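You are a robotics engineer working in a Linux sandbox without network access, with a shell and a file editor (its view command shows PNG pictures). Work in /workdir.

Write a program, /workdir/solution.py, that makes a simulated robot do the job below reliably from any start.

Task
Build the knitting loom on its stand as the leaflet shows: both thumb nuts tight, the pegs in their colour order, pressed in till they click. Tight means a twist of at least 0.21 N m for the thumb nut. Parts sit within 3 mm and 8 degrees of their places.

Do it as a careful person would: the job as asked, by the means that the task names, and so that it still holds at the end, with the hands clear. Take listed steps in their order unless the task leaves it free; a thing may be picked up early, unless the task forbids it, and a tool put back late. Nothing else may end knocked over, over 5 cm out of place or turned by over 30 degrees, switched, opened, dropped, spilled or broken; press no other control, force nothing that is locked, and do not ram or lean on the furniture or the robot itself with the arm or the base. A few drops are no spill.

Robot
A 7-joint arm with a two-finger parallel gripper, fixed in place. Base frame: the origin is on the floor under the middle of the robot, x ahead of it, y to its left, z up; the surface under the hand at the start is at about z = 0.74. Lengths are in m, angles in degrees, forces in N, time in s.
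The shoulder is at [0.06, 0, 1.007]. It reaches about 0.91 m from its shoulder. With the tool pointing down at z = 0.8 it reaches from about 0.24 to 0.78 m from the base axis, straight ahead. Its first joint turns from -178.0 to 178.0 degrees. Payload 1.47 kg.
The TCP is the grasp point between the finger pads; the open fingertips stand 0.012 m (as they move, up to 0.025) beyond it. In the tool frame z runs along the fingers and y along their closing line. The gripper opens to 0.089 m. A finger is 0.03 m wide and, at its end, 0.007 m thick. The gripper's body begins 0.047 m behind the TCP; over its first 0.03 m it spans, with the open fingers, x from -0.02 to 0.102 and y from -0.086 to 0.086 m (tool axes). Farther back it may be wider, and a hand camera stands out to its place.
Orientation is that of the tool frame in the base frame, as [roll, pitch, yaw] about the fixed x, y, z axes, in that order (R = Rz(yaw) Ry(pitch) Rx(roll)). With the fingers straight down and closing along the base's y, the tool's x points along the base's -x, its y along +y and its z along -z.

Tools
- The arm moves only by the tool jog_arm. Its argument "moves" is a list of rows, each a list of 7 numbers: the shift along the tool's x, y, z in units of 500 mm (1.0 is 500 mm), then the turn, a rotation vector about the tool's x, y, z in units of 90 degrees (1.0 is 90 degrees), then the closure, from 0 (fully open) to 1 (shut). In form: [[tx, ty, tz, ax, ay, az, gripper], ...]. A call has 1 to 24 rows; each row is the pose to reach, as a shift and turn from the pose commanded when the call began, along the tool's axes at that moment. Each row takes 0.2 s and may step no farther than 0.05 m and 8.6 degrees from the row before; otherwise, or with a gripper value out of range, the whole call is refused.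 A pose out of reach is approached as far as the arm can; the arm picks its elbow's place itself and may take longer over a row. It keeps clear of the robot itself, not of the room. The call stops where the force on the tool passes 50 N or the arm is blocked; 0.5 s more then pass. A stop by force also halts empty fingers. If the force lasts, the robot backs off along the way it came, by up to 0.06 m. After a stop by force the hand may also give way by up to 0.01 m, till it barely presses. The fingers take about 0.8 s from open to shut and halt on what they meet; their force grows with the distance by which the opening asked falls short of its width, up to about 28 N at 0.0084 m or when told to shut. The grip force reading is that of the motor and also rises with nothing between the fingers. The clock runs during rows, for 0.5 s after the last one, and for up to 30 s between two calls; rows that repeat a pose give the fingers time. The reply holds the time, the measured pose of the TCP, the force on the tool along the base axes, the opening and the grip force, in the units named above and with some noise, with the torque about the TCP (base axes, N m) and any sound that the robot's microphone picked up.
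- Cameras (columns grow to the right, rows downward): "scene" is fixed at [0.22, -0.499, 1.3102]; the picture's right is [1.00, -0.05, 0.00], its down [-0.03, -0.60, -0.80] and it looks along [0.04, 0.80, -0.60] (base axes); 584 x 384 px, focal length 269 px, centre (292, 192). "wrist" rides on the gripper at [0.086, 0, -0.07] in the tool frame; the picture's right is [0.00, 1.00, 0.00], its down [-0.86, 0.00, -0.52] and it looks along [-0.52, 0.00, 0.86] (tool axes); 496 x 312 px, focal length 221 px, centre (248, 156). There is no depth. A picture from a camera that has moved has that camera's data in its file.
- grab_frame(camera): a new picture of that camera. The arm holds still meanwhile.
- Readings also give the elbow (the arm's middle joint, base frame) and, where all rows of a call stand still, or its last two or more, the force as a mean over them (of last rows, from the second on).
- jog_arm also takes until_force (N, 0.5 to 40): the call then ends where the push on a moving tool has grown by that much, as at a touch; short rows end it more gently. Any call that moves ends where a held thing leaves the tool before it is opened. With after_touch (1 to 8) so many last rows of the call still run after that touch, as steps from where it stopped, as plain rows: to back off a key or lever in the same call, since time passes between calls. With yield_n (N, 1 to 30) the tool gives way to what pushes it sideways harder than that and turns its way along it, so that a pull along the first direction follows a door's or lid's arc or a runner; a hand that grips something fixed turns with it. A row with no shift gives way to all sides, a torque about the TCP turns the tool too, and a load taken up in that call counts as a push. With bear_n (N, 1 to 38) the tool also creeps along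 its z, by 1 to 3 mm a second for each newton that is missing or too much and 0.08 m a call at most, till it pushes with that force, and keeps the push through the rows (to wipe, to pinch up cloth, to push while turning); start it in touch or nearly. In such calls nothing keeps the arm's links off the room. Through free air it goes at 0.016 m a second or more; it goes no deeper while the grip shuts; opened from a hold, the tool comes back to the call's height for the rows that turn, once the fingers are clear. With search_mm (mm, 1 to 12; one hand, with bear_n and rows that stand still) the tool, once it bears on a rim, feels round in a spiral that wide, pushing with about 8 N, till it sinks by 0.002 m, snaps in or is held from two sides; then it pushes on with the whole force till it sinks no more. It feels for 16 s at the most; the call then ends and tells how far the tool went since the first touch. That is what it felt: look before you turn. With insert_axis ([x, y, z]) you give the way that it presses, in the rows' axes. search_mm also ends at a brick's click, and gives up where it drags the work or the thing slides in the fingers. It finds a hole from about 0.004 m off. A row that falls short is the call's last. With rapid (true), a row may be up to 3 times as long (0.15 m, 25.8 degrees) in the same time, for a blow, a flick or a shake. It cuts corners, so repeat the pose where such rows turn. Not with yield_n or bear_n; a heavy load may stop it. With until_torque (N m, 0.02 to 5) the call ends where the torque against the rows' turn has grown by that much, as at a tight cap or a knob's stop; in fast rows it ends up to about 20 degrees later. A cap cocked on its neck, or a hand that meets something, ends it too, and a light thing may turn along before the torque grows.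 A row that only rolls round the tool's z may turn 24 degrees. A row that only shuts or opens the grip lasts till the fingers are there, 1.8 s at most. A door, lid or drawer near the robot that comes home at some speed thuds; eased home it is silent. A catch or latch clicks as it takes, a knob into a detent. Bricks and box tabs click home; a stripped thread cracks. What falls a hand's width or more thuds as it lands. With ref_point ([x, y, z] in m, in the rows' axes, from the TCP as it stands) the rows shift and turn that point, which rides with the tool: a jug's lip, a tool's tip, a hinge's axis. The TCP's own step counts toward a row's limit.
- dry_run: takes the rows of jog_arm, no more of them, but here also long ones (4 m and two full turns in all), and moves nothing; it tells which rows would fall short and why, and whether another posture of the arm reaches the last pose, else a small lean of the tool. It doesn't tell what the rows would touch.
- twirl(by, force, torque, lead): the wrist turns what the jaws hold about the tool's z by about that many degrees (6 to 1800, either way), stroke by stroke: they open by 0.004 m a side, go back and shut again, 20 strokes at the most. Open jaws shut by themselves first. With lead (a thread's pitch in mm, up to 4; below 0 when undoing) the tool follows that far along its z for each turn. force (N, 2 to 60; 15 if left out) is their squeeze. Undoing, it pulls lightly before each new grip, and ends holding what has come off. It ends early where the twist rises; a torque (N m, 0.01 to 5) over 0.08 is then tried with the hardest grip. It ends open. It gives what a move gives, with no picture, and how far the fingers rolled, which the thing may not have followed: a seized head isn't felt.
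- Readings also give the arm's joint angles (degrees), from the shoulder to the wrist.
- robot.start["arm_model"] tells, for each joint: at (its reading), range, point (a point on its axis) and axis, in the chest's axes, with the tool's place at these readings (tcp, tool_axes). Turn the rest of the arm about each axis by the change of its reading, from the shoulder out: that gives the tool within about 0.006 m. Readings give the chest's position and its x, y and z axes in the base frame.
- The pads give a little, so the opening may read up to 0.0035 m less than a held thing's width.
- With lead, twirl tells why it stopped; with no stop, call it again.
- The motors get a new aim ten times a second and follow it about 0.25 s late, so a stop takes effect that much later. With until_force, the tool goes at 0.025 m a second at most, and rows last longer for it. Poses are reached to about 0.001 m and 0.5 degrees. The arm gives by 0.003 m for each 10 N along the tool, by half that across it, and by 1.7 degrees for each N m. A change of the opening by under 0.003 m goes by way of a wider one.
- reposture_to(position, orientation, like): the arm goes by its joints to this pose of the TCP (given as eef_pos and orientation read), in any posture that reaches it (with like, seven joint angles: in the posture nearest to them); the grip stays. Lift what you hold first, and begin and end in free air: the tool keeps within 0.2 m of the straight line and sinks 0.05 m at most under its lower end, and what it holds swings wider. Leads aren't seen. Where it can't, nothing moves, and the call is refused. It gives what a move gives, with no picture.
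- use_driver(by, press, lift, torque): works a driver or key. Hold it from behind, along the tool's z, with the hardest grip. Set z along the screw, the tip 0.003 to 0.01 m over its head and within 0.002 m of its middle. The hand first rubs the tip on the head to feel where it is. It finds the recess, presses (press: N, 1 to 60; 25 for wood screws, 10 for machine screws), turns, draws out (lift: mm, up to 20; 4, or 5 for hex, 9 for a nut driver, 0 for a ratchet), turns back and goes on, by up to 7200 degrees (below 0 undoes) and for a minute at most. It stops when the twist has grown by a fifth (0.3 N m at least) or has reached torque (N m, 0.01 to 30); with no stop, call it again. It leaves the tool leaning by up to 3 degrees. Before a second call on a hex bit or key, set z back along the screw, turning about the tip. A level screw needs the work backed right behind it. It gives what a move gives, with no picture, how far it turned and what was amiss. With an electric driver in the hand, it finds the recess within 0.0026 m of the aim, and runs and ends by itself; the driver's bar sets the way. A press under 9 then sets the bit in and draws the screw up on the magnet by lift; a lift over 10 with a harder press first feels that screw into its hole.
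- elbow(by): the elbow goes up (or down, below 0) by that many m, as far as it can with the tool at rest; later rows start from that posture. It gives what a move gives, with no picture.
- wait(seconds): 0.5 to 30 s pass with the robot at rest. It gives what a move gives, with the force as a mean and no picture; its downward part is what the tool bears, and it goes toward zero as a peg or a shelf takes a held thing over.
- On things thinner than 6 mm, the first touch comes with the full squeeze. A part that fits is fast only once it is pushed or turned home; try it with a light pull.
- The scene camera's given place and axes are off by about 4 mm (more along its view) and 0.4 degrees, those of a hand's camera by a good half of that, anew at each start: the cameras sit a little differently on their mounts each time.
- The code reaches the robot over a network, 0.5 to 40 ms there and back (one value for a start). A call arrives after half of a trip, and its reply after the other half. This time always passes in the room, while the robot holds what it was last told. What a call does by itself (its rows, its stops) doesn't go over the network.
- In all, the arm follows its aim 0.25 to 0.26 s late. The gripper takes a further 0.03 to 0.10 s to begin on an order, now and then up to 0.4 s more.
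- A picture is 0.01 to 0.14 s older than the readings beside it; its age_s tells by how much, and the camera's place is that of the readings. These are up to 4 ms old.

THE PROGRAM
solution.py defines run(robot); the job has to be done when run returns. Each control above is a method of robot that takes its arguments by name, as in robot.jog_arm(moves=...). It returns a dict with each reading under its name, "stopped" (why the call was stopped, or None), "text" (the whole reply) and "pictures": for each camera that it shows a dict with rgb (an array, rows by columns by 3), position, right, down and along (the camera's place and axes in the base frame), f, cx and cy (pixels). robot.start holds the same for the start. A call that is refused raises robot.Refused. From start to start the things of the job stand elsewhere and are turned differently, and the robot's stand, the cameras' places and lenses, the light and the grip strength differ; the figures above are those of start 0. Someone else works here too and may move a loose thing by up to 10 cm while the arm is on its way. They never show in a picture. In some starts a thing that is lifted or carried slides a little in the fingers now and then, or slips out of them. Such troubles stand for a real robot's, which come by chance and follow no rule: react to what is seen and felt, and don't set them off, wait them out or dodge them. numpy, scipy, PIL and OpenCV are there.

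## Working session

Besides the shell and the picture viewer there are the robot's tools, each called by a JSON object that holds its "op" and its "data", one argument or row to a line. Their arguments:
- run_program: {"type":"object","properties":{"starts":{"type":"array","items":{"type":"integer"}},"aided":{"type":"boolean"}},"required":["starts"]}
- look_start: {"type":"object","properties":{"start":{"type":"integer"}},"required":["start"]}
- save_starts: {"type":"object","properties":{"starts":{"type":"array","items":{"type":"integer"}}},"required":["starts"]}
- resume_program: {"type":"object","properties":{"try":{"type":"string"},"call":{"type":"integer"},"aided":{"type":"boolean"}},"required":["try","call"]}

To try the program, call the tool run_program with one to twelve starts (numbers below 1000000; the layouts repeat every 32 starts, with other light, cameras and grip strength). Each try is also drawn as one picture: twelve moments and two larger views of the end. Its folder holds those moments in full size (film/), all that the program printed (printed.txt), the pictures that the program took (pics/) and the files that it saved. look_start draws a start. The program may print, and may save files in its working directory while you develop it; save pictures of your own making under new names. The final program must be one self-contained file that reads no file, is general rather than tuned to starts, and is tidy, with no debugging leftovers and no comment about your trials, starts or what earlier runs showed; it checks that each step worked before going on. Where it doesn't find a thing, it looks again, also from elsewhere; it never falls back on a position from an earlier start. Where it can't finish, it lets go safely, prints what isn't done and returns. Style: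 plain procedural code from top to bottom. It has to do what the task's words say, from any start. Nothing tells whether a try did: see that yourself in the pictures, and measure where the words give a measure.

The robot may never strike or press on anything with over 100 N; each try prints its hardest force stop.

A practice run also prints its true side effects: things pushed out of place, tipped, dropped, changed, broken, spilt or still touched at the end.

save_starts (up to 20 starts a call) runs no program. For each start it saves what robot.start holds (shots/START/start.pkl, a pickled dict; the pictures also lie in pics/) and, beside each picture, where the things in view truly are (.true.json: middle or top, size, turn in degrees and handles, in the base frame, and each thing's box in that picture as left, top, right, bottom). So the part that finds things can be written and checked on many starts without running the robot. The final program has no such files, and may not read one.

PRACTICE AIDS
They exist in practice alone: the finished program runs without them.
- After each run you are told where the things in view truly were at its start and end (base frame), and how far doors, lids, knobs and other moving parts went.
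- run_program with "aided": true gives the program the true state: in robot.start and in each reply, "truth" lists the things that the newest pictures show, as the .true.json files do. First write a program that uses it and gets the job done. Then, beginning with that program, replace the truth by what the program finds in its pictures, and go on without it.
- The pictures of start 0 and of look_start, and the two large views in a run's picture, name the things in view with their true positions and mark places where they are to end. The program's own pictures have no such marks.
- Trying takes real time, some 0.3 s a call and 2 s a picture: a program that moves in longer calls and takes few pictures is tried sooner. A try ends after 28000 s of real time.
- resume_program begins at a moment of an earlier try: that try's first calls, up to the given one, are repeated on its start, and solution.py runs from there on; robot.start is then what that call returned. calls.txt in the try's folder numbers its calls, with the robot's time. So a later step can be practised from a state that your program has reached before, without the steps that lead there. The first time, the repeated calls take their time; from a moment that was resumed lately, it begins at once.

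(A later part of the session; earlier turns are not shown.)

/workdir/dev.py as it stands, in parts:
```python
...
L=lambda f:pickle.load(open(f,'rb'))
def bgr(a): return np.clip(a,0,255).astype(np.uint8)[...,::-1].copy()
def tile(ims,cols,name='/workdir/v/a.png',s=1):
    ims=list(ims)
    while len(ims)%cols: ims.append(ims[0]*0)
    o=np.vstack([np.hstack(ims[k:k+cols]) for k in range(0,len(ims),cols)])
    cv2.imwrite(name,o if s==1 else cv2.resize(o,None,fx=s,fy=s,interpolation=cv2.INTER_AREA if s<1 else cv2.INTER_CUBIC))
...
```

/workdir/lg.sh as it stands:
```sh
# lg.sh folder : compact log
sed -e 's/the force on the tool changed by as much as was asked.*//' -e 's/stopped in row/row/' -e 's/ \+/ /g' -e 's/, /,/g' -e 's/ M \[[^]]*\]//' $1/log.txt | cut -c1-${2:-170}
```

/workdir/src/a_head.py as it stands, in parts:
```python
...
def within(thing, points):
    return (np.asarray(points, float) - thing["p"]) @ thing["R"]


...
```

```bash
cd /workdir; for s in 84 85; do echo == $s; sh lg.sh runs/025_start$s 200 | grep -v "shut\|open F\| at \|over \|confirm\|hover\| stand \| ring " | sed -e 's/^\([0-9]*s\) c[0-9]* a[0-9]*/\1/' -e 's/ w 0.0[0-9]//' ; done | cut -c1-210
```

```text
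== 84
99s PUSH tpeg(0.254,0.003,0.015 t86 az4) [43.9 2.94 0. ] 0 real 216
124s plough [0.1 0. 0.5] F [-0.1,1.3,0.7] w 8.2
127s pushed [ 0.1 -0.4 0.8] F [-1.0,1.4,2.6] w 8.2
137s search 0 2 17
150s MOVE wsleeve(-0.134,-0.132,0.037 t0 az-72) lean 0 w 20 open 30 -> wsleeve(0.107,0.050,0.054 t0 az-56) built 62 real 287
161s OFF [0.32 2.3 0. ] -0.30
165s held (0.84 0.86 1.00) [ 2.33 0.17 -3.53] 0.93
169s down [ 0.5 0.1 -2.9] d=-0.1 F [-0.1,0.8,0.3] w 20.8 row 7: 
179s feel [ -0.2 -3.2 -83.2] d=80.2 F [1.0,1.3,-1.0] w 20.8 the tool went since the first touch: [-0.0011,-0.0035,-0.08]
182s lower [-0.3 -2.9 0.2] d=0.2 F [-1.0,-0.1,1.5] w 20.8 row 8: 
191s MOVE wsleeve(-0.053,-0.053,0.037 t0 az85) lean 0 w 20 open 30 -> wsleeve(-0.103,0.050,0.054 t0 az-54) built 63 real 369
203s OFF [-2.05 -0.98 0. ] -0.40
206s held (0.82 0.85 1.01) [ 1.24 0.03 -2.58] 0.35
213s down [ 0.5 -0.5 -3.2] d=0.2 F [0.5,0.3,0.6] w 18.9 row 8: 
217s feel [ 1.2 1.9 -21.2] d=18.2 F [0.0,-0.6,0.6] w 18.9 the tool went since the first touch: [0.0004,0.0022,-0.018] row 3: it sank and bears again,or is held from two sides; the commanded p
221s lower [ 1.5 1.9 58.6] d=58.6 F [0.2,0.0,0.6] w 18.9
242s feel [-4.2 -2. 0.1] d=0.1 F [2.6,-4.5,7.4] w 18.9 the tool went since the first touch: [-0.006,-0.0038,-0.0001]
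244s lower [-4.3 -2.2 0.1] d=0.1 F [1.1,-1.1,1.2] w 18.9 row 4: 
253s MOVE wring(-0.275,0.060,0.016 t0 az-51) lean 0 w 31 open 46 -> wring(0.000,0.047,0.089 t0 az-52) built 69 real 542
266s OFF [-1.02 -2.27 0. ] -0.20
267s TROUBLE the arm was stopped on its way
277s search 0 2 17
284s MOVE wring(-0.275,0.045,0.016 t0 az-116) lean 0 w 31 open 46 -> wring(0.000,0.047,0.089 t0 az-51) built 68 real 588
297s OFF [1.35 1.97 0. ] 0.01
300s held 9 [-0.1 -0.93 0.05] 0.26
305s down [-0. 0. -3.3] d=-0.2 F [-0.6,-1.0,0.7] w 30.5 row 8: 
312s feel [ -1.1 -3.2 -29.5] d=25.6 F [1.4,-0.7,-0.9] w 30.5 the tool went since the first touch: [-0.0012,-0.0037,-0.0262] row 3: it sank and bears again,or is held from two sides; the comma
315s lower [-0.9 -3.6 -1.1] d=-0.2 F [-0.6,0.7,0.5] w 30.5 row 8: 
323s MOVE ynut(0.046,-0.180,0.007 t0 az-95) lean 0 w 28 open 38 -> ynut(0.105,0.050,0.103 t0 az-49) built 86 real 657
337s OFF [-0.16 -2.44 0. ] -0.13
340s held (0.90 0.93 0.70) [ 1.19 -0.04 -1.51] 1.78
344s down [ 0.4 -0.3 -3.1] d=0.1 F [-0.7,-0.1,-0.2] w 27.1 row 7: 
350s feel [ -0.6 2.5 -13.9] d=10.9 F [1.0,-1.1,0.4] w 27.1 the tool went since the first touch: [-0.001,0.0027,-0.0106] row 3: it sank and bears again,or is held from two sides; the commanded
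351s lower [-0.6 2.5 7.6] d=0.3 F [0.6,-0.2,0.3] w 27.1 row 4: 
359s MOVE ynut(0.052,-0.056,0.016 t0 az-7) lean 0 w 28 open 38 -> ynut(-0.105,0.043,0.103 t0 az-46) built 89 real 708
373s OFF [-0.46 1.41 0. ] 0.05
377s held (0.89 0.92 0.99) [ 2.2 0.04 -2.49] 1.43
381s down [ 0.3 -0.4 -3.7] d=0.7 F [0.6,-1.3,0.6] w 27.5 row 7: 
399s feel [ 0.9 0.7 -15.7] d=12.7 F [-0.8,-0.3,5.5] w 25.7 the tool went since the first touch: [0.0003,0.0012,-0.0021]
400s lower [0.8 0.6 5.8] d=-1.5 F [0.9,2.1,-0.3] w 25.7 row 3: 
408s MOVE ppeg(0.347,-0.111,0.024 t0 az178) lean 0 w 14 open 24 -> ppeg(-0.017,0.100,0.110 t0 az-44) built 62 real 796
421s OFF [-2.43 0.4 0. ] -0.03
425s held (0.89 0.91 0.96) [ 0.16 -0.15 -0.06] 0.96
431s down [ 0.9 -0.3 -10. ] d=7.0 F [1.9,-0.2,0.5] w 13.2
434s press d=-1.2 F [1.0,-1.0,6.7] w 13.2
436s press d=-6.9 F [1.4,-0.9,9.5] w 13.2 heard: snap
440s MOVE ppeg(0.124,0.161,0.024 t0 az-41) lean 0 w 14 open 24 -> ppeg(0.051,0.063,0.110 t0 az-44) built 65 real 850
454s OFF [ 1.33 -1.64 0. ] -0.23
456s held (0.77 0.80 0.66) [-1.07 0.62 -0. ] 0.84
462s down [-0.3 0.8 -8.6] d=5.6 F [-1.0,1.4,3.3] w 13.6
465s press d=-2.0 F [0.8,0.6,8.4] w 13.6 heard: snap
469s MOVE ppeg(0.293,-0.109,0.016 t88 az25) lean -45 w 14 open 24 -> ppeg(0.014,-0.006,0.110 t0 az-44) built 153 real 904
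482s OFF [1.67 1.16 0. ] -0.06
486s held (0.84 0.95 1.04) [0.57 0.2 0.38] 0.45
493s down [ 0.5 0.8 -6.7] d=3.6 F [0.2,0.5,1.6] w 14.2 row 12: 
496s press d=5.6 F [-0.7,-0.5,3.7] w 14.2 row 13: 
500s press d=-1.6 F [-0.5,-0.4,14.0] w 14.2
501s TROUBLE the peg doesn't click in
502s OFF [-0. 0. 0.] -0.00
502s OFF [-0. 0. 0.] 0.00
502s OFF [-0. 0. 0.] -0.00
502s OFF [0. 0. 0.] -0.00
502s OFF [-0. -0. 0.] -0.00
502s OFF [-0. -0. 0.] 0.00
502s OFF [-0. 0. 0.] 0.00
502s OFF [0. 0. 0.] -0.00
502s OFF [ 0. -0. 0.] 0.00
506s held (0.86 0.94 1.03) [0.82 0.18 0.42] 0.20
511s down [ -0. 0.2 -11.7] d=8.7 F [0.9,0.7,0.2] w 14.2
513s lower [ 0.2 0.3 -0.3] d=-0.3 F [-0.4,0.5,0.4] w 14.2 row 5: 
516s MOVE ppeg(0.182,-0.019,0.035 t0 az0) lean 0 w 14 open 24 -> ppeg(0.014,-0.006,0.110 t0 az-44) built 64 real 1011
528s OFF [0.93 0.95 0. ] 0.31
531s held (0.83 0.84 0.76) [ 0.55 -0.27 -0.71] 0.32
536s down [ 0.1 -0.2 -10. ] d=7.0 F [-0.2,-0.4,2.6] w 13.6
538s press d=-0.6 F [-1.2,-0.9,9.2] w 13.6
541s press d=-2.7 F [-1.3,-1.4,19.6] w 13.6
542s TROUBLE the peg doesn't click in
543s OFF [ 0. -0. 0.] 0.00
543s OFF [-0. 0. 0.] 0.00
543s OFF [-0. 0. 0.] 0.00
543s OFF [0. 0. 0.] -0.00
543s OFF [ 0. -0. 0.] -0.00
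543s OFF [-0. -0. 0.] 0.00
543s OFF [-0. -0. 0.] 0.00
543s OFF [0. 0. 0.] 0.00
543s OFF [-0. -0. 0.] -0.00
546s held (0.82 0.84 0.95) [ 0.7 -0.71 -0.46] 1.46
553s down [ -0.1 -0.1 -11.7] d=8.7 F [0.2,0.0,0.1] w 13.6
555s lower [-0.1 0.2 -0. ] d=-0.0 F [0.2,0.1,0.7] w 13.6 row 5: 
557s MOVE ppeg(0.278,-0.075,0.035 t0 az0) lean 0 w 14 open 24 -> ppeg(0.014,-0.006,0.110 t0 az-44) built 60 real 1084
569s OFF [ 0.34 -2.22 0. ] -0.13
572s held (0.81 0.82 0.75) [-0. -0.65 -0.12] 0.96
578s down [ 0.2 0.6 -9. ] d=6.0 F [2.1,2.0,2.3] w 13.4
581s press d=-1.7 F [-0.4,0.6,9.8] w 13.4
583s press d=-6.1 F [-2.8,-2.4,16.8] w 13.4 heard: snap
587s MOVE ppeg(0.012,-0.101,0.016 t89 az-113) lean -30 w 14 open 24 -> ppeg(-0.054,0.031,0.110 t0 az-44) built 155 real 1140
601s OFF [0. 1.98 0. ] -0.31
608s held (0.90 0.94 1.03) [-0.13 0.28 -0.43] 0.74
614s down [ 0.5 0.2 -1.9] d=-1.2 F [-0.5,0.5,1.4] w 13.7 row 8: 
626s feel [ -2.1 -4.2 -10. ] d=6.5 F [0.9,-0.2,1.5] w 13.7 the tool went since the first touch: [-0.0027,-0.0043,-0.0077] row 3: it sank and bears again,or is held from two sides; the command
629s press d=1.8 F [-0.9,-1.7,11.4] w 13.7
632s press d=-1.6 F [-1.8,-3.8,20.2] w 13.7 heard: snap
== 85
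61s PUSH ppeg(0.247,0.059,0.016 t86 az165) [44. 0. 0.] 0 real 169
103s plough [-0.2 -0.2 -0.3] F [0.9,0.2,-0.1] w 7.9
106s pushed [-0.3 -0.1 -0.3] F [-0.4,0.0,-0.1] w 7.9
115s search 0 2 17
115s PUSH ypeg(0.167,0.003,0.016 t89 az-126) [-14. 0. 0.] 12 real 250
147s plough [-0. 0.4 0.5] F [-0.2,0.1,-0.4] w 8.1
149s pushed [0.5 0.7 0.4] F [-0.9,0.2,0.3] w 8.1
158s search 0 2 17
158s PUSH ypeg(0.164,0.004,0.016 t86 az-127) [-14. 0. 0.] 0 real 314
192s plough [ 0.5 -0.2 -0. ] F [0.0,0.6,-0.2] w 7.9
193s pushed [ 0.3 -0.2 0.7] F [0.8,0.1,1.7] w 7.9
202s search 0 2 17
210s MOVE wsleeve(0.364,-0.137,0.027 t0 az21) lean 0 w 20 open 30 -> wsleeve(0.107,0.050,0.054 t0 az-78) built 62 real 380
224s OFF [1.49 0.56 0. ] -0.11
226s held (0.82 0.85 1.01) [ 2.1 -0.14 -2.31] 0.98
230s down [ -0. -0.1 -11. ] d=8.0 F [-0.1,0.3,0.1] w 18.7
235s lower [-0. 0.3 58.9] d=58.9 F [-0.1,-0.7,-0.5] w 18.7
250s feel [ 1.7 -8.7 0.1] d=0.1 F [4.4,0.3,4.7] w 18.7 the tool went since the first touch: [0.0022,-0.0089,-0.0003]
251s lower [ 1.7 -8.5 0.1] d=0.1 F [0.4,-0.8,1.3] w 18.7 row 4: 
260s MOVE wsleeve(-0.049,-0.156,0.028 t0 az-96) lean 0 w 20 open 30 -> wsleeve(-0.095,0.050,0.054 t0 az-71) built 70 real 494
274s OFF [-1.07 1.53 0. ] -0.18
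277s held (0.79 0.83 0.97) [ 3.13 0.01 -3.78] 0.93
281s down [ 0.2 -0.2 -10.2] d=7.2 F [1.6,-1.7,0.3] w 19.7
285s lower [ 0.7 -0.3 59.9] d=59.9 F [1.9,-1.0,0.0] w 18.8
307s feel [-7.6 2.4 0.3] d=0.3 F [2.5,-1.1,3.1] w 18.8 the tool went since the first touch: [-0.0089,0.0026,-0.0003]
308s lower [-7.7 2.2 0.4] d=0.4 F [1.3,0.3,-0.5] w 18.8 row 2: 
317s MOVE wring(-0.291,-0.003,0.016 t0 az167) lean 0 w 31 open 46 -> wring(0.001,0.047,0.088 t0 az-64) built 64 real 629
330s OFF [-1.61 0.71 0. ] 0.08
334s held 9 [ 0.46 -0.7 -0.07] 0.15
338s down [ 0.4 -0.7 -3.8] d=0.7 F [1.1,0.4,0.5] w 30.9 row 8: 
355s feel [ 0.7 -3.1 -38.8] d=33.1 F [-0.5,0.1,0.2] w 30.9 the tool went since the first touch: [0.0003,-0.0029,-0.0176] row 3: it sank and bears again,or is held from two sides; the commande
356s lower [ 0.8 -2.9 -3.5] d=-0.6 F [0.3,-0.1,3.1] w 30.9
365s MOVE ynut(0.163,-0.120,0.016 t0 az94) lean 0 w 28 open 38 -> ynut(0.106,0.045,0.102 t0 az-61) built 72 real 703
380s OFF [1.32 1.2 0. ] 0.36
383s held (0.90 0.93 1.00) [ 1.57 0.17 -1.86] 1.71
386s down [ 0.2 -0.2 -3.1] d=0.1 F [-0.2,-0.1,0.9] w 27.4 row 6: 
390s feel [ 0.6 -0.3 -10.1] d=7.1 F [0.4,-1.1,0.5] w 25.5 the tool went since the first touch: [0.0,-0.0005,-0.0068] row 3: it sank and bears again,or is held from two sides; the commanded po
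391s lower [ 0.6 -0.3 11.4] d=4.1 F [-0.7,0.4,0.1] w 25.5 row 4: 
408s feel [ 3.1 -7.1 10.2] d=2.9 F [5.8,-4.6,6.1] w 25.5 the tool went since the first touch: [0.0028,-0.0068,-0.0011]
410s lower [ 3. -7.1 10.1] d=2.8 F [1.1,0.2,0.1] w 25.5 row 5: 
427s feel [ 0.7 -6.9 8.8] d=1.5 F [-1.8,-2.6,4.5] w 25.5 the tool went since the first touch: [-0.0026,0.0001,-0.0014]
428s lower [ 0.8 -7. 8.8] d=1.5 F [-2.7,-1.5,1.3] w 25.5 row 3: 
436s MOVE ynut(-0.101,-0.138,0.016 t0 az118) lean 0 w 28 open 38 -> ynut(-0.360,-0.110,0.007 t0 az0) rest 131 real 872
451s OFF [-0. -0. 0.] -0.00
454s held (0.89 0.91 1.00) [ 1.09 -0.13 -1.61] 1.87
459s lower [-0.1 0.2 -0.1] d=-0.1 F [0.6,-0.7,0.3] w 26.7 row 8: 
469s search 0 2 17
476s MOVE ynut(-0.360,-0.110,0.007 t0 az-47) lean 0 w 28 open 38 -> ynut(-0.098,0.048,0.102 t0 az-54) built 72 real 936
488s OFF [ 0.38 -1.3 0. ] -0.09
491s held (0.89 0.91 0.99) [ 1.71 0.16 -1.98] 1.66
496s down [ 0.3 0.6 -9.8] d=6.8 F [-0.2,0.7,-0.2] w 26.8
498s lower [-0.5 0.7 7.8] d=0.5 F [-0.8,1.2,0.1] w 26.4 row 5: 
505s MOVE ppeg(0.349,-0.031,0.024 t0 az-36) lean 0 w 14 open 24 -> ppeg(-0.046,0.031,0.110 t0 az-50) built 63 real 983
518s OFF [-1.7 1.04 0. ] 0.35
522s held (0.80 0.83 0.95) [ 2.14 0.77 -2.6 ] 1.21
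528s down [ 0.8 0.3 -8.5] d=5.5 F [0.5,-0.1,0.8] w 13.5 row 12: 
531s press d=0.0 F [-0.1,-1.4,8.1] w 13.5
534s press d=-4.6 F [-0.8,-0.3,14.7] w 13.2 heard: snap
537s MOVE ppeg(0.297,0.154,0.024 t0 az-55) lean -15 w 14 open 24 -> ppeg(-0.005,0.097,0.109 t0 az-50) built 102 real 1040
552s OFF [0.53 1.08 0. ] -0.14
554s held (0.91 0.94 0.99) [-0.12 -0.08 -0.56] 0.24
560s down [-0.1 0. -9.8] d=6.7 F [1.2,1.3,1.1] w 14.1
562s press d=-2.0 F [0.1,0.5,6.5] w 14.1
564s press d=-7.2 F [1.3,1.0,8.2] w 14.1 heard: snap
568s MOVE ppeg(-0.022,-0.064,0.016 t89 az136) lean 120 w 11 open 24 -> ppeg(-0.360,-0.110,0.007 t90 az-97) rest 298 real 1086
585s OFF [0. 0. 0.] -0.00
590s held (0.84 0.90 0.99) [1.38 0.43 0.28] 1.63
596s lower [-0.1 0.2 -0.3] d=-0.3 F [-0.3,-0.4,0.2] w 11.2 row 9: 
606s search 0 2 17
606s MOVE ppeg(-0.360,-0.110,0.007 t86 az-97) lean -15 w 14 open 24 -> ppeg(0.060,0.057,0.109 t0 az-50) built 126 real 1151
620s OFF [-1.38 -2.06 0. ] -0.20
625s held (0.88 0.92 1.00) [-0.73 0.12 1.06] 1.85
630s down [ 0.8 0.2 -1.1] d=-2.1 F [-0.6,-0.1,0.5] w 13.9 row 8: 
648s feel [ 4.3 1.8 -6.3] d=3.1 F [0.8,0.4,6.2] w 13.6 the tool went since the first touch: [0.0037,0.0017,-0.0049]
651s press d=-0.9 F [1.3,-0.1,10.9] w 13.6
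653s press d=-5.5 F [1.5,0.4,14.8] w 13.6 heard: snap
656s MOVE ppeg(0.287,0.062,0.015 t86 az179) lean 90 w 47 open 57 -> ppeg(-0.240,-0.050,0.016 t90 az-157) rest 355 real 1257
673s OFF [0. 0. 0.] 0.00
678s held (0.88 0.88 0.92) [ 1.71 -0.18 -1.42] 1.47
684s lower [ 0.6 0.2 -0.4] d=-0.4 F [0.4,0.4,0.3] w 47.4 row 8: 
696s search 0 2 17
```

```bash
cd /workdir && cat > lg2.sh <<'EOF'
sh lg.sh $1 300 | grep -v "shut\|open F\| at \|over \|confirm\|hover\| stand \| ring [0-9]\|OFF .-\?0\. -\?0\. 0\.\|plough" | sed -e 's/^\([0-9]*s\) c[0-9]* a[0-9]*/\1/' -e 's/ w [0-9.]*//' -e 's/the tool went since the first touch: //' -e 's/row 3: it sank.*/SANK/' -e 's/ real [0-9]*//' -e 's/ az-\?[0-9]*//g' -e 's/-> [a-z]*([^)]*)/->/' | cut -c1-${2:-130}
EOF
for s in 86 87 103; do echo == $s; sh lg2.sh runs/025_start$s | grep -v "held\|lower .* d=-\?0\." ; done
```

```text
== 86
107s MOVE wsleeve(0.054,-0.057,0.037 t0) lean 0 open 30 -> built 63
118s OFF [-1.41 -1.06 0. ] -0.15
126s down [ 0. 0. -11.2] d=8.2 F [0.3,0.9,0.9]
141s MOVE wsleeve(-0.126,-0.161,0.028 t0) lean 0 open 30 -> built 73
153s OFF [-0.93 1.28 0. ] 0.18
159s down [ 0.7 -0.3 -3.3] d=0.3 F [0.5,0.2,0.2] row 8: 
168s feel [ 0.1 -1. -83.8] d=80.8 F [-0.4,0.8,0.3] [-0.0008,-0.001,-0.0803]
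180s MOVE wring(-0.233,0.005,0.016 t0) lean 0 open 46 -> built 66
193s OFF [0.79 1.17 0. ] -0.29
200s down [-0. -0. -2.7] d=-0.4 F [-1.2,-0.4,0.4] row 7: 
205s feel [ -0.6 -1.6 -15.3] d=9.2 F [0.7,-1.4,0.6] [-0.0007,-0.0017,-0.0122] SANK
207s lower [-0.3 -1.5 19.3] d=22.7 F [0.3,0.3,0.1] row 4: 
213s feel [-0.6 -3.4 -3. ] d=0.7 F [-0.4,0.9,1.0] [-0.0002,-0.0022,-0.0221] SANK
224s MOVE ynut(-0.087,-0.105,0.016 t0) lean 0 open 38 -> built 76
236s OFF [-2.39 -0.54 0. ] -0.16
243s down [-0. 0.5 -3. ] d=-0.0 F [-0.1,0.5,0.6] row 7: 
249s feel [ 2.4 -0.4 -14.1] d=11.1 F [-0.6,0.3,1.7] [0.0021,-0.0011,-0.0108] SANK
258s MOVE ynut(0.293,-0.135,0.016 t0) lean 0 open 38 -> rest 127
297s search 0 2 17
304s MOVE ynut(-0.220,-0.030,0.016 t0) lean 0 open 38 -> built 71
319s OFF [ 1.9 -0.07 0. ] -0.35
328s down [ 0. -0.2 -3.2] d=0.2 F [-0.7,0.0,0.6] row 7: 
334s feel [ -2.7 -0.9 -14.7] d=11.7 F [0.5,1.7,-0.1] [-0.0026,-0.0008,-0.0118] SANK
343s MOVE ppeg(0.329,-0.012,0.024 t0) lean 0 open 24 -> built 63
356s OFF [-1.59 -1.49 0. ] 0.13
366s down [ 0.9 0.3 -8.4] d=5.4 F [-1.7,-0.6,5.0]
368s press d=-1.4 F [0.8,0.2,9.5] heard: snap
372s MOVE ppeg(0.377,0.003,0.024 t0) lean 0 open 24 -> built 60
383s OFF [1.27 1.64 0. ] -0.02
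391s down [ 0.7 0.7 -8. ] d=5.0 F [-0.5,0.6,5.1]
394s press d=2.9 F [1.0,0.4,15.2]
397s press d=-7.5 F [2.2,-0.3,16.4]
398s TROUBLE the peg doesn't click in
399s OFF [ 0. -0. 0.] -0.00
399s OFF [ 0. -0. 0.] 0.00
407s down [ 0.1 -0.1 -10.6] d=7.6 F [0.0,-0.3,-0.1]
408s lower [ 0.1 0.3 -2.9] d=-2.9 F [0.2,-0.7,0.3]
411s MOVE ppeg(0.182,-0.075,0.035 t0) lean 0 open 24 -> built 59
421s OFF [-0.67 -1.62 0. ] -0.32
430s down [ 0.4 0.8 -9.8] d=6.8 F [-1.0,-0.5,1.6]
432s press d=-1.3 F [-1.5,-0.4,9.2]
434s press d=-5.8 F [0.4,-0.6,13.9] heard: snap
438s MOVE ppeg(0.058,0.158,0.024 t0) lean 0 open 24 -> built 64
450s OFF [0.29 1.71 0. ] -0.02
462s down [ 1.3 1.1 -3. ] d=0.0 F [0.1,-0.3,1.6] row 10: 
468s feel [ 2.8 -3.7 -8.9] d=5.9 F [0.2,0.5,0.2] [0.0013,-0.0047,-0.0055] SANK
470s press d=2.6 F [-0.6,0.2,11.9]
473s press d=-0.2 F [2.9,2.1,21.2]
475s TROUBLE the peg doesn't click in
475s OFF [ 0. -0. 0.] -0.00
487s down [ 0.9 -0.5 -9.7] d=6.7 F [2.8,-1.3,0.4]
489s lower [ 0.8 -0.4 -2.5] d=-2.5 F [1.4,-0.7,0.7] row 7: 
491s MOVE ppeg(0.182,-0.075,0.035 t0) lean 0 open 24 -> built 60
502s OFF [-2.12 0.01 0. ] -0.37
513s down [ 0.3 -0.6 -8.2] d=5.2 F [0.4,-0.7,1.3] row 12: 
516s press d=-0.4 F [-0.3,-1.1,8.8] heard: snap
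519s MOVE ppeg(0.265,0.177,0.024 t0) lean -15 open 24 -> built 102
531s OFF [-0.93 -1.39 0. ] -0.16
539s down [-0.1 0.2 -9.6] d=6.6 F [1.1,0.7,1.3]
541s press d=-1.4 F [-1.2,0.5,7.1]
544s press d=-6.9 F [0.1,1.0,10.1] heard: snap
== 87
65s PUSH ypeg(0.244,-0.043,0.016 t89) [44. -0. 0.] 0
112s pushed [-9.2 12.4 2.9] F [0.5,-0.3,0.8] row 9: 
122s search 0 2 17
122s PUSH ypeg(0.255,-0.045,0.017 t80) [43.98 1.47 0. ] 0
151s pushed [-17.4 19.3 2.7] F [1.5,-0.4,4.2] row 6: 
160s search 0 2 17
160s PUSH ypeg(0.256,-0.042,0.017 t93) [24. 0. 0.] 0
186s pushed [-0.5 -0.4 0.5] F [-0.1,-0.5,-0.5]
195s search 0 2 17
201s MOVE wsleeve(0.232,-0.161,0.028 t0) lean 0 open 30 -> built 62
214s OFF [ 1.67 -0.13 0. ] -0.38
220s down [ 0.1 -0.9 -2.9] d=-0.1 F [0.6,0.0,0.9] row 8: 
233s feel [ -1.5 -0.9 -83.5] d=80.5 F [0.0,0.5,-0.6] [-0.0021,-0.0004,-0.0805]
245s MOVE wsleeve(-0.054,-0.162,0.028 t0) lean 0 open 30 -> built 63
257s OFF [1.12 1.92 0. ] 0.14
264s down [ 1.1 0.4 -3.2] d=0.2 F [-0.7,0.9,0.7] row 8: 
275s feel [ -0.7 -2.3 -83.3] d=80.3 F [0.2,-0.8,-0.5] [-0.0018,-0.0028,-0.0801]
286s MOVE wring(-0.304,0.032,0.016 t0) lean 0 open 46 -> built 69
303s OFF [ 1.6 -0.93 0. ] 0.23
311s down [-0. 0.4 -3.5] d=0.6 F [-0.6,-0.1,0.0] row 7: 
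315s feel [ -1.2 -0.3 -22.3] d=18.2 F [-1.1,0.7,0.1] [-0.001,-0.0009,-0.0187] SANK
318s lower [-1. 0. 11.3] d=12.6 F [-0.7,-0.6,-0.6] row 3: 
324s feel [-5.9 0. -2.4] d=-0.3 F [0.4,-1.1,0.7] [-0.0045,0.0002,-0.0137] SANK
332s MOVE ynut(0.016,-0.168,0.007 t0) lean 0 open 38 -> built 75
348s OFF [-2.37 0.38 0. ] 0.24
355s down [ 1. 0.3 -3.1] d=0.1 F [0.3,-0.8,0.9] row 7: 
359s feel [ 0.9 -2. -13.6] d=10.6 F [1.2,0.5,1.6] [-0.0001,-0.0025,-0.0105] SANK
368s MOVE ynut(-0.100,-0.137,0.016 t0) lean 0 open 38 -> rest 127
404s search 0 2 17
410s MOVE ynut(-0.220,-0.091,0.016 t0) lean 0 open 38 -> built 73
423s OFF [-1.06 1.55 0. ] -0.05
430s down [ 0.4 -0.1 -2.8] d=-0.2 F [0.8,-0.3,1.3] row 8: 
434s feel [ 0.7 -2.5 -13.3] d=10.3 F [1.1,0.2,-0.1] [0.0004,-0.0024,-0.0106] SANK
443s MOVE ppeg(0.320,-0.105,0.025 t1) lean 0 open 24 -> built 63
455s OFF [ 1.51 -1.79 0. ] 0.14
468s down [ 0.9 -0.4 -6.6] d=3.6 F [-0.1,-0.5,1.2] row 12: 
470s press d=-0.2 F [-1.8,2.4,7.9]
473s press d=-2.3 F [-2.9,-0.5,18.9]
474s TROUBLE the peg doesn't click in
484s down [ 0.2 -0.1 -11.3] d=8.3 F [-0.2,-0.8,0.2]
493s MOVE ppeg(0.182,-0.075,0.035 t0) lean 0 open 24 -> built 62
506s OFF [-1.58 -0.54 0. ] 0.07
517s down [ 0.4 -0.1 -9.6] d=6.6 F [-1.5,0.6,2.3]
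519s press d=-1.1 F [-1.8,0.4,8.2]
522s press d=-5.9 F [-3.8,-2.8,13.9] heard: snap
526s MOVE ppeg(0.325,0.094,0.024 t0) lean -15 open 24 -> built 101
539s OFF [-1.01 -1.18 0. ] 0.06
549s down [ 0.6 1. -10.1] d=7.1 F [-0.7,-0.4,2.2]
552s press d=-1.1 F [-0.5,-0.6,5.1]
554s press d=-6.9 F [0.9,0.9,8.3] heard: snap
557s MOVE ppeg(0.340,0.149,0.007 t86) lean -45 open 24 -> built 127
570s OFF [-1.47 0.26 0. ] -0.19
582s down [ 0.8 -0.2 -7.8] d=4.7 F [-1.0,-1.3,4.2]
585s press d=0.8 F [0.4,0.8,11.3]
588s press d=-1.7 F [-0.8,-2.8,22.0] heard: snap
592s MOVE ppeg(0.096,-0.059,0.016 t88) lean 45 open 24 -> built 161
608s OFF [-1.37 1.05 0. ] 0.16
620s down [ 0.4 0.1 -7.9] d=4.9 F [0.2,-0.1,4.3]
623s press d=-0.9 F [-1.7,0.1,10.4] heard: snap
== 103
93s PUSH ypeg(0.271,0.006,0.018 t90) [34. -0. 0.] 0
124s pushed [-12.4 12.8 1. ] F [0.1,0.4,0.7] row 6: 
133s search 0 2 17
133s PUSH ypeg(0.273,0.008,0.016 t83) [34. -0. 0.] 0
156s pushed [-0.2 -0.4 -0.4] F [0.3,0.5,0.5]
166s search 0 2 17
173s MOVE wsleeve(-0.002,-0.173,0.028 t0) lean 0 open 30 -> built 73
186s OFF [-1.81 0.49 0. ] -0.07
195s down [ 1.3 -0.2 -11.2] d=8.2 F [-0.2,-0.1,0.3]
209s MOVE wsleeve(-0.190,-0.175,0.011 t88) lean 120 open 30 -> built 180
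223s OFF [ 0.72 -1.3 0. ] 0.13
225s refused [ 45. -18. 12. 130. 11. 54. 6.] [ 33. 18. 20. 150. -6. -47. -6.]
227s refused [ 42. -12. 12. 128. 6. 27. 1.] [ 33. 18. 20. 150. -6. -47. -6.]
228s refused [ 43. -10. 11. 127. 8. 16. -2.] [ 33. 18. 20. 150. -6. -47. -6.]
229s refused [ 50. -23. 2. 122. 3. 29. -4.] [ 33. 18. 20. 150. -6. -47. -6.]
230s refused [ 50. -11. 3. 106. 0. 30. -5.] [ 33. 18. 20. 150. -6. -47. -6.]
230s TROUBLE the arm refuses every way
242s lower [-0.5 -0.7 1.5] d=1.5 F [-0.2,0.1,0.9] row 7: 
252s search 0 2 17
258s MOVE wsleeve(-0.201,-0.093,0.037 t0) lean 0 open 30 -> built 63
271s OFF [ 0.76 -2.18 0. ] -0.36
280s down [-0.5 -0.4 -3.6] d=0.6 F [0.0,-0.7,0.0] row 8: 
293s feel [ -0.2 2.1 -83.4] d=80.4 F [0.1,0.4,-0.2] [0.0,0.0024,-0.08]
304s MOVE wring(-0.297,0.036,0.016 t0) lean 0 open 46 -> built 70
321s OFF [2.19 0.68 0. ] 0.16
332s down [ 0.5 0.7 -3.5] d=0.2 F [0.2,-0.5,0.2] row 8: 
337s feel [ -1.5 -2.5 -22.6] d=19.0 F [0.1,-0.4,1.1] [-0.0012,-0.0024,-0.0188] SANK
340s lower [-1.7 -2.2 10.9] d=12.0 F [-0.5,0.2,0.2] row 5: 
346s feel [-3.4 -1.1 -3.1] d=-1.2 F [-0.3,-0.2,0.1] [-0.0017,0.0008,-0.0137] SANK
347s lower [-3.3 -1.1 -3.2] d=-1.1 F [0.0,-0.7,1.9]
355s MOVE ynut(-0.073,-0.174,0.007 t0) lean 0 open 38 -> built 81
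368s OFF [-2.36 -0.5 0. ] -0.14
377s down [-0.5 0.1 -3.4] d=0.4 F [0.4,-0.1,0.1] row 8: 
382s feel [ -0.5 -1.9 -13.1] d=10.1 F [0.2,-1.2,0.9] [-0.0001,-0.0025,-0.0096] SANK
383s lower [-0.5 -1.9 8.4] d=1.1 F [0.1,0.3,0.0] row 4: 
391s MOVE ynut(-0.036,-0.059,0.016 t0) lean 0 open 38 -> built 88
409s OFF [-1.12 1.74 0. ] -0.21
419s down [-1.1 0.2 -3.5] d=0.5 F [0.7,-0.4,0.5] row 8: 
426s feel [ 1.4 -2.9 -14.6] d=11.6 F [0.6,0.7,0.5] [0.0027,-0.0032,-0.0113] SANK
435s MOVE ppeg(0.354,-0.073,0.024 t0) lean 0 open 24 -> built 63
450s OFF [ 0.7 -2.1 0. ] -0.22
462s down [-0. -0.1 -9.7] d=6.7 F [1.5,2.0,1.9]
464s press d=-1.3 F [-1.8,-0.9,8.2]
467s press d=-7.1 F [-1.1,0.1,12.9] heard: snap
470s MOVE ppeg(0.113,-0.171,0.024 t0) lean 0 open 24 -> built 69
482s OFF [ 1.49 -0.23 0. ] 0.08
492s down [-0.7 0.1 -8. ] d=5.0 F [0.7,1.0,4.1]
495s press d=-1.8 F [0.2,0.8,9.4] heard: snap
498s MOVE ppeg(0.308,0.077,0.016 t88) lean -120 open 24 -> rest 338
539s search 0 2 17
539s MOVE ppeg(-0.259,-0.090,0.016 t89) lean -45 open 24 -> built 128
554s OFF [-0.57 -1.07 0. ] -0.02
565s down [-0.2 0.2 -8.9] d=5.8 F [-1.4,0.6,3.2]
567s press d=-1.3 F [-1.9,-1.1,9.3]
570s press d=-3.2 F [-3.2,-2.3,18.1] heard: snap
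574s MOVE ppeg(0.206,0.122,0.016 t90) lean -120 open 19 -> rest 353
584s gone ypeg(0.317,0.047,0.024 t0) 0.02 0.93
584s gone ypeg(0.304,0.010,0.015 t89) 0.01 0.90
584s TROUBLE a part is no longer where it was
602s search 0 4 17
602s MOVE ppeg(0.206,0.122,0.016 t90) lean -120 open 19 -> rest 355
625s OFF [ 0. -0. 0.] -0.00
647s search 0 2 17
647s MOVE ppeg(-0.261,-0.091,0.016 t89) lean -45 open 24 -> built 129
664s OFF [-2.39 -0.52 0. ] -0.20
677s down [ 0.7 0.2 -6.9] d=3.8 F [-0.1,-1.1,6.1]
680s press d=0.4 F [-1.1,-1.0,15.8] heard: snap
```

```bash
cd /workdir && cat t20.py; grep -h "refused" runs/025*/log.txt; grep -h "hover stand" runs/025*/log.txt | awk '{printf "%s ",$6}'
```

```text
from dev import *
import re
for f in sys.argv[1:]:
    print(f); learn_arm(L(f+'/start.pkl')); off=[]
    fs=sorted(glob.glob(f+'/a*.pkl'),key=lambda s:int(re.findall(r'a(\d+)\.pkl',s)[0]))
    for g in fs:
        d=L(g)
        if not d['truth'] or 'white' not in d['room'] or not d['parts']: continue
        ROOM.update(d['room']); NOW.update(d['now']); h=NOW['held']
        if not off:
            for t in d['truth']:
                k,c=tpose(t); m=[middle(p)-t['centre'] for p in d['parts'] if p['kind']==k and p['colour']==c and np.linalg.norm(middle(p)-t['centre'])<.006]
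                off+=m[:1]
            if len(off)<5: off=[]; continue
            O=np.median(off,0); print(' offset',O*1000)
        if h is None: continue
        me=in_hand(); ts=[t for t in d['truth'] if tpose(t)==(me['kind'],me['colour'])]
        t=min(ts,key=lambda t:np.linalg.norm(middle(me)-t['centre']),default=None)
        if t is None or np.linalg.norm(middle(me)-t['centre'])>.03: print(' ',g[-7:-4],me['kind'],'not listed'); continue
        print(' ',g[-7:-4],me['kind'],h['lean'],((t['centre']+O-middle(me))@NOW['R']*1000).round(1),'tilt',t['tilt'],round(angle(me['R'][:,2],UP),1),'w',NOW['opening'])
225s c151 a32 refused [ 45. -18.  12. 130.  11.  54.   6.] [ 33.  18.  20. 150.  -6. -47.  -6.]
227s c153 a32 refused [ 42. -12.  12. 128.   6.  27.   1.] [ 33.  18.  20. 150.  -6. -47.  -6.]
228s c155 a32 refused [ 43. -10.  11. 127.   8.  16.  -2.] [ 33.  18.  20. 150.  -6. -47.  -6.]
229s c157 a32 refused [ 50. -23.   2. 122.   3.  29.  -4.] [ 33.  18.  20. 150.  -6. -47.  -6.]
230s c159 a32 refused [ 50. -11.   3. 106.   0.  30.  -5.] [ 33.  18.  20. 150.  -6. -47.  -6.]
0.73 0.97 2.07 0.36 0.55 0.82 0.25 0.40 0.81 0.79 1.05 1.16 0.46 0.63 0.56 0.73 0.35 0.40 0.49 0.15 1.16 0.19 1.55 0.15 0.73 0.47 0.19 0.27 0.27 0.70 2.80 1.11 0.74 0.27 0.77 1.09 1.56 0.56 0.96 0.93 0.20 1.49 0.36 0.62 0.34 0.69 0.12 0.25 0.00 0.69 0.44 1.19 0.54 0.41 0.35 0.38 0.54 1.59 
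```

```bash
cd /workdir && OMP_NUM_THREADS=1 python3 t20.py runs/025_start84 runs/025_start85 runs/025_start86 runs/025_start87 runs/025_start88 runs/025_start103 | cut -c1-70 | sed 's/ \+/ /g' | awk '{printf "%s | ", $0} /^runs/{printf "\n"}' | fold -w 4000; echo; grep -n "" runs/025_start103/log.txt | sed -n '/498s/,/602s/p' | cut -c1-170
```

```text
runs/025_start84 | 
 offset [0.3238 0.1158 0.456 ] |  a26 sleeve 0 [-0.3 -0.3 -0.5] tilt 1 0.0 w 0.0208 |  a30 sleeve 0 [-1.1 0.1 -0.6] tilt 1 0.1 w 0.0189 |  a39 ring 0 [-0. -1.1 -0.3] tilt 0 0.1 w 0.0305 |  a43 nut 0 [ 1. 0.4 -0.6] tilt 0 0.1 w 0.0271 |  a47 nut 0 [ 0.8 -0.2 -0.5] tilt 1 0.0 w 0.0275 |  a51 peg 0 [-0. 0.1 -0.7] tilt 0 0.1 w 0.0132 |  a53 peg 0 [ 1.1 1. -0.6] tilt 1 0.1 w 0.0136 |  a55 peg -45 [0.6 0.2 0.8] tilt 1 0.3 w 0.0142 |  a56 peg -45 [0.2 0.6 0.3] tilt 2 0.2 w 0.0142 |  a58 peg 0 [ 0. -0.5 1.1] tilt 1 0.1 w 0.0136 |  a59 peg 0 [ 0.2 -0. 0.1] tilt 1 0.1 w 0.0136 |  a61 peg 0 [ 0.6 -0.4 0.1] tilt 2 0.1 w 0.0134 |  a63 peg -30 [0.1 0.3 1.5] tilt 2 0.0 w 0.0137 | runs/025_start85 | 
 offset [0.0071 0.168 0.5141] |  a30 sleeve 0 [-0.8 -0.7 -0.3] tilt 1 0.3 w 0.0187 |  a34 sleeve 0 [-0.1 0.2 0. ] tilt 0 0.1 w 0.0199 |  a38 ring 0 [ 0.3 -0.5 -0.1] tilt 0 0.1 w 0.0309 |  a42 nut 0 [ 0.4 -0. -0.1] tilt 1 0.1 w 0.0274 |  a46 nut 0 [ 0.6 -0.6 -1. ] tilt 1 0.1 w 0.0267 |  a52 nut 0 [ 0.6 0.2 -0.8] tilt 1 0.1 w 0.0268 |  a56 peg 0 [ 0.7 0.1 -0.1] tilt 1 0.2 w 0.0132 |  a58 peg -15 [ 0.7 -0.5 -1.1] tilt 0 0.0 w 0.0141 |  a60 peg 120 [ 0.7 -0.3 0.5] tilt 89 90.0 w 0.0112 |  a64 peg -15 [ 0.1 -0. 1.6] tilt 1 0.3 w 0.0139 |  a66 peg 90 [ 0.8 -0.2 -0.5] tilt 89 89.9 w 0.0474 | runs/025_start86 | 
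 offset [0.1263 0.2833 0.4419] |  a23 sleeve 0 [ 0.4 -0.4 -0.5] tilt 0 0.2 w 0.0202 |  a27 sleeve 0 [ 0.1 -0.2 -0.8] tilt 0 0.3 w 0.0187 |  a31 ring 0 [-0.6 0.5 -0.3] tilt 0 0.3 w 0.0304 |  a35 nut 0 [ 0.5 -0.2 -0.5] tilt 0 0.0 w 0.0276 |  a39 nut 0 [ 0.3 -0. -0.5] tilt 1 0.0 w 0.0276 |  a45 nut 0 [ 0.3 -0.2 -0.3] tilt 0 0.1 w 0.0273 |  a49 peg 0 [0.5 0.2 0. ] tilt 0 0.1 w 0.0136 |  a51 peg 0 [ 0.3 -0.8 -1. ] tilt 0 0.2 w 0.0137 |  a52 peg 0 [-0.3 -0.2 -5.2] tilt 2 0.1 w 0.0137 |  a54 peg 0 [0.6 0.1 0.8] tilt 0 0.1 w 0.0139 |  a56 peg 0 [ 1.1 -0.1 -0.4] tilt 0 0.0 w 0.0136 |  a57 peg 0 [-0.3 -1.4 -1.9] tilt 5 0.0 w 0.0136 |  a59 peg 0 [0.2 0.1 0. ] tilt 1 0.1 w 0.0135 |  a61 peg -15 [ 0. -0.6 -0.7] tilt 0 0.2 w 0.014 | runs/025_start87 | 
 offset [-0.0007 0.0156 0.5748] |  a30 sleeve 0 [0.1 0.3 0. ] tilt 0 0.2 w 0.0206 |  a34 sleeve 0 [ 1. 0.3 -1.1] tilt 0 0.2 w 0.0198 |  a38 ring 0 [-0.7 -0.6 -0.8] tilt 0 0.0 w 0.0305 |  a42 nut 0 [ 0.5 0.1 -0.3] tilt 1 0.1 w 0.0278 |  a46 nut 0 [-0.8 -0.2 -0.4] tilt 0 0.0 w 0.0255 |  a52 nut 0 [ 0.6 0.6 -0.4] tilt 0 0.1 w 0.0254 |  a56 peg 0 [-0.5 0.2 1.4] tilt 1 0.1 w 0.0135 |  a57 peg 0 [ 0.7 -0.4 0.8] tilt 1 0.2 w 0.0135 |  a61 peg 0 [ 0.4 -0.3 0.6] tilt 1 0.1 w 0.0134 |  a63 peg -15 [0.5 0.1 0.1] tilt 1 0.1 w 0.0141 |  a65 peg -45 [ 0.2 -0.4 0.8] tilt 2 0.0 w 0.0138 |  a67 peg 45 [-0. 0.4 0.8] tilt 1 0.1 w 0.014 | runs/025_start88 | 
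 offset [0.0337 0.106 0.4843] |  a24 sleeve 0 [-0.6 -0.5 -1.3] tilt 1 0.2 w 0.0205 |  a28 sleeve 0 [-0.1 -0.1 -1.2] tilt 0 0.3 w 0.0203 |  a32 ring 0 [ 0.7 -0.6 -0.4] tilt 0 0.1 w 0.0301 |  a36 nut 0 [ 0.4 0.1 -0.4] tilt 0 0.1 w 0.0274 |  a40 nut 0 [ 0.6 -0. -0.7] tilt 0 0.1 w 0.0258 |  a44 peg 0 [ 0.3 0. -0.7] tilt 0 0.0 w 0.0133 |  a46 peg 0 [ 0.3 -0.1 -0.3] tilt 1 0.1 w 0.0133 |  a48 peg -15 [-0. 0.8 -0.1] tilt 0 0.1 w 0.0138 |  a50 peg 30 [0.2 0.1 1.1] tilt 1 0.2 w 0.014 | runs/025_start103 | 
 offset [-0.0228 -0.0015 0.1546] |  a29 sleeve 0 [ 1.1 0.2 -0.7] tilt 1 0.1 w 0.0202 |  a33 sleeve 120 [-0.4 0.4 1.7] tilt 178 180.0 w 0.0188 |  a39 sleeve 0 [-0.8 0. -0.4] tilt 179 0.1 w 0.02 |  a43 ring 0 [ 0.8 1. -0.1] tilt 0 0.1 w 0.0305 |  a47 nut 0 [ 0.8 0.7 -0.8] tilt 1 0.3 w 0.0268 |  a51 nut 0 [ 0.4 0.1 -0.2] tilt 0 0.2 w 0.0271 |  a55 peg 0 [ 0.2 -0.7 -0.6] tilt 1 0.1 w 0.0138 |  a57 peg 0 [ 0.8 0.3 -0.1] tilt 0 0.1 w 0.0137 |  a59 peg -120 [-1.4 0. -0.9] tilt 89 89.9 w 0.0112 |  a63 peg -45 [-2.6 -0.1 2.4] tilt 2 0.1 w 0.0136 |  a70 peg -120 [-0.9 -0.1 -0. ] tilt 87 90.0 w 0.014 |  a74 peg -45 [-0.1 -0.4 1.3] tilt 2 0.2 w 0.0139 | 
122:498s c350 a57 MOVE ppeg(0.308,0.077,0.016 t88 az87) lean -120 w 11 open 24 -> ppeg(-0.260,-0.090,0.016 t90 az122) rest 338 real 872
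123:508s c354 a58 confirm ppeg(0.308,0.077,0.016 t88 az87) [-0.   -0.11  0.  ] 0.28 0.89 0.94
124:513s c357 a58   at [ 0.  -0.4  0.1]  F [-0.3, 1.0, 0.5] M [-0.01, -0.04, 0.01] w 24.5
125:515s c358 a58   shut [ 0.2 -0.2  0.1]  F [0.7, 0.4, 0.4] M [0.01, 0.01, -0.02] w 11.2
126:516s c359 a58 OFF [0. 0. 0.] 0.00
127:521s c363 a59 held (0.85 0.87 0.93) [ 0.57 -0.39 -1.56] 1.72
128:527s c365 a59   lower [-0.1 -0.2  0.2] d=0.2 F [-0.6, -0.7, 0.4] M [-0.01, 0.0, 0.0] w 11.2 stopped in row 9: the force on the tool changed by as much as was asked; t
129:528s c366 a59   open   F [0.4, -1.1, -0.4] M [-0.01, 0.01, 0.01] w 22.0
130:539s c376 a61 search 0 2 17
131:539s c376 a61 MOVE ppeg(-0.259,-0.090,0.016 t89 az121) lean -45 w 14 open 24 -> ppeg(0.016,-0.004,0.110 t0 az-35) built 128 real 937
132:546s c380 a62 confirm ppeg(-0.259,-0.090,0.016 t89 az121) [0.01 1.59 0.  ] 0.45 0.91 0.98
133:551s c383 a62   at [ 0.4 -0.  -0.2]  F [0.7, 0.7, 0.7] M [-0.04, -0.01, 0.01] w 24.0
134:553s c384 a62   shut [ 0.4 -0.  -0.2]  F [0.6, -0.1, -0.3] M [-0.01, -0.01, -0.01] w 13.6
135:554s c385 a62 OFF [-0.57 -1.07  0.  ] -0.02
136:559s c389 a63 held (0.91 0.93 1.03) [-0.52  0.09  0.68] 0.55
137:559s c389 a63 hover stand 0.40 0.97 0.41
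138:559s c389 a63 ring 7 [-0.09 -0.67  0.01] -0.01
139:562s c390 a63   over [-0.4 -0.3 -0.2]  F [-0.6, -0.4, 0.6] M [-0.04, -0.04, 0.0] w 13.6
140:565s c391 a63   down [-0.2  0.2 -8.9] d=5.8 F [-1.4, 0.6, 3.2] M [0.03, 0.04, 0.02] w 13.6
141:567s c392 a63   press  d=-1.3 F [-1.9, -1.1, 9.3] M [0.15, -0.13, 0.0] w 13.6
142:570s c393 a63   press  d=-3.2 F [-3.2, -2.3, 18.1] M [0.29, -0.23, 0.01] w 13.6 heard: snap
143:572s c395 a63   open   F [0.4, 0.2, -0.4] M [0.03, 0.03, -0.03] w 21.8
144:574s c396 a63 MOVE ppeg(0.206,0.122,0.016 t90 az34) lean -120 w 14 open 19 -> ppeg(-0.260,-0.090,0.016 t90 az122) rest 353 real 1015
145:584s c401 a64 gone ypeg(0.317,0.047,0.024 t0 az56) 0.02 0.93
146:584s c401 a64 gone ypeg(0.304,0.010,0.015 t89 az39) 0.01 0.90
147:584s c401 a64 confirm ppeg(0.206,0.122,0.016 t90 az34) [0.02 0.22 0.  ] 0.09 0.85 0.94
148:584s c401 a64 TROUBLE a part is no longer where it was
149:602s c414 a68 search 0 4 17
```

```bash
cd /workdir && cat > t24.py <<'EOF'
# t24.py folder scale cols a.. : tiles pictures
from dev import *
f=sys.argv[1]; ims=[]
for a in sys.argv[4:]:
    im=bgr(L(f'{f}/a{int(a):02d}.pkl')['c']['rgb']); cv2.putText(im,a,(4,16),0,.6,(0,0,255),2); ims.append(im)
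tile(ims,int(sys.argv[3]),s=float(sys.argv[2]))
EOF
python3 t24.py runs/025_start103 1.3 2 58 64 65 66; python3 - <<'EOF'
from dev import *
import re
f='runs/025_start103'
for a in range(14,70):
    d=L(f'{f}/a{a:02d}.pkl')
    if 'board' not in d['room']: continue
    o=[]
    for t in d['truth'] or []:
        b=within(d['room']['board'],t['centre'])
        if 'yellow loom' in t['name'] and b[0]>.25 and b[1]<.08: o.append(f"{b.round(3)} t{t['tilt']}")
    if o and a>52: print(a,*o)
EOF
```

```text
53 [0.317 0.047 0.023] t0 [0.305 0.01  0.014] t90
54 [0.317 0.047 0.023] t0 [0.305 0.01  0.014] t90
55 [0.317 0.047 0.023] t0 [0.305 0.01  0.014] t90
56 [0.317 0.047 0.023] t0 [0.305 0.01  0.014] t90
57 [0.317 0.047 0.023] t0 [0.305 0.01  0.014] t90
58 [0.317 0.047 0.023] t0 [0.305 0.01  0.014] t90
59 [0.344 0.016 0.006] t87 [ 0.36  -0.066  0.006] t87
60 [0.344 0.016 0.006] t87 [ 0.36  -0.066  0.006] t87
61 [0.344 0.016 0.006] t87 [ 0.36  -0.066  0.006] t87
62 [0.344 0.016 0.006] t87 [ 0.36  -0.066  0.006] t87
63 [0.344 0.016 0.006] t87 [ 0.36  -0.066  0.006] t87
64 [0.344 0.016 0.006] t87 [ 0.36  -0.066  0.006] t87
65 [0.344 0.016 0.006] t87 [ 0.36  -0.066  0.006] t87
66 [0.344 0.016 0.006] t87 [ 0.36  -0.066  0.006] t87
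67 [0.344 0.016 0.006] t87 [ 0.36  -0.066  0.006] t87
68 [0.344 0.016 0.006] t87 [ 0.36  -0.066  0.006] t87
69 [0.344 0.016 0.006] t87 [ 0.36  -0.066  0.006] t87
```

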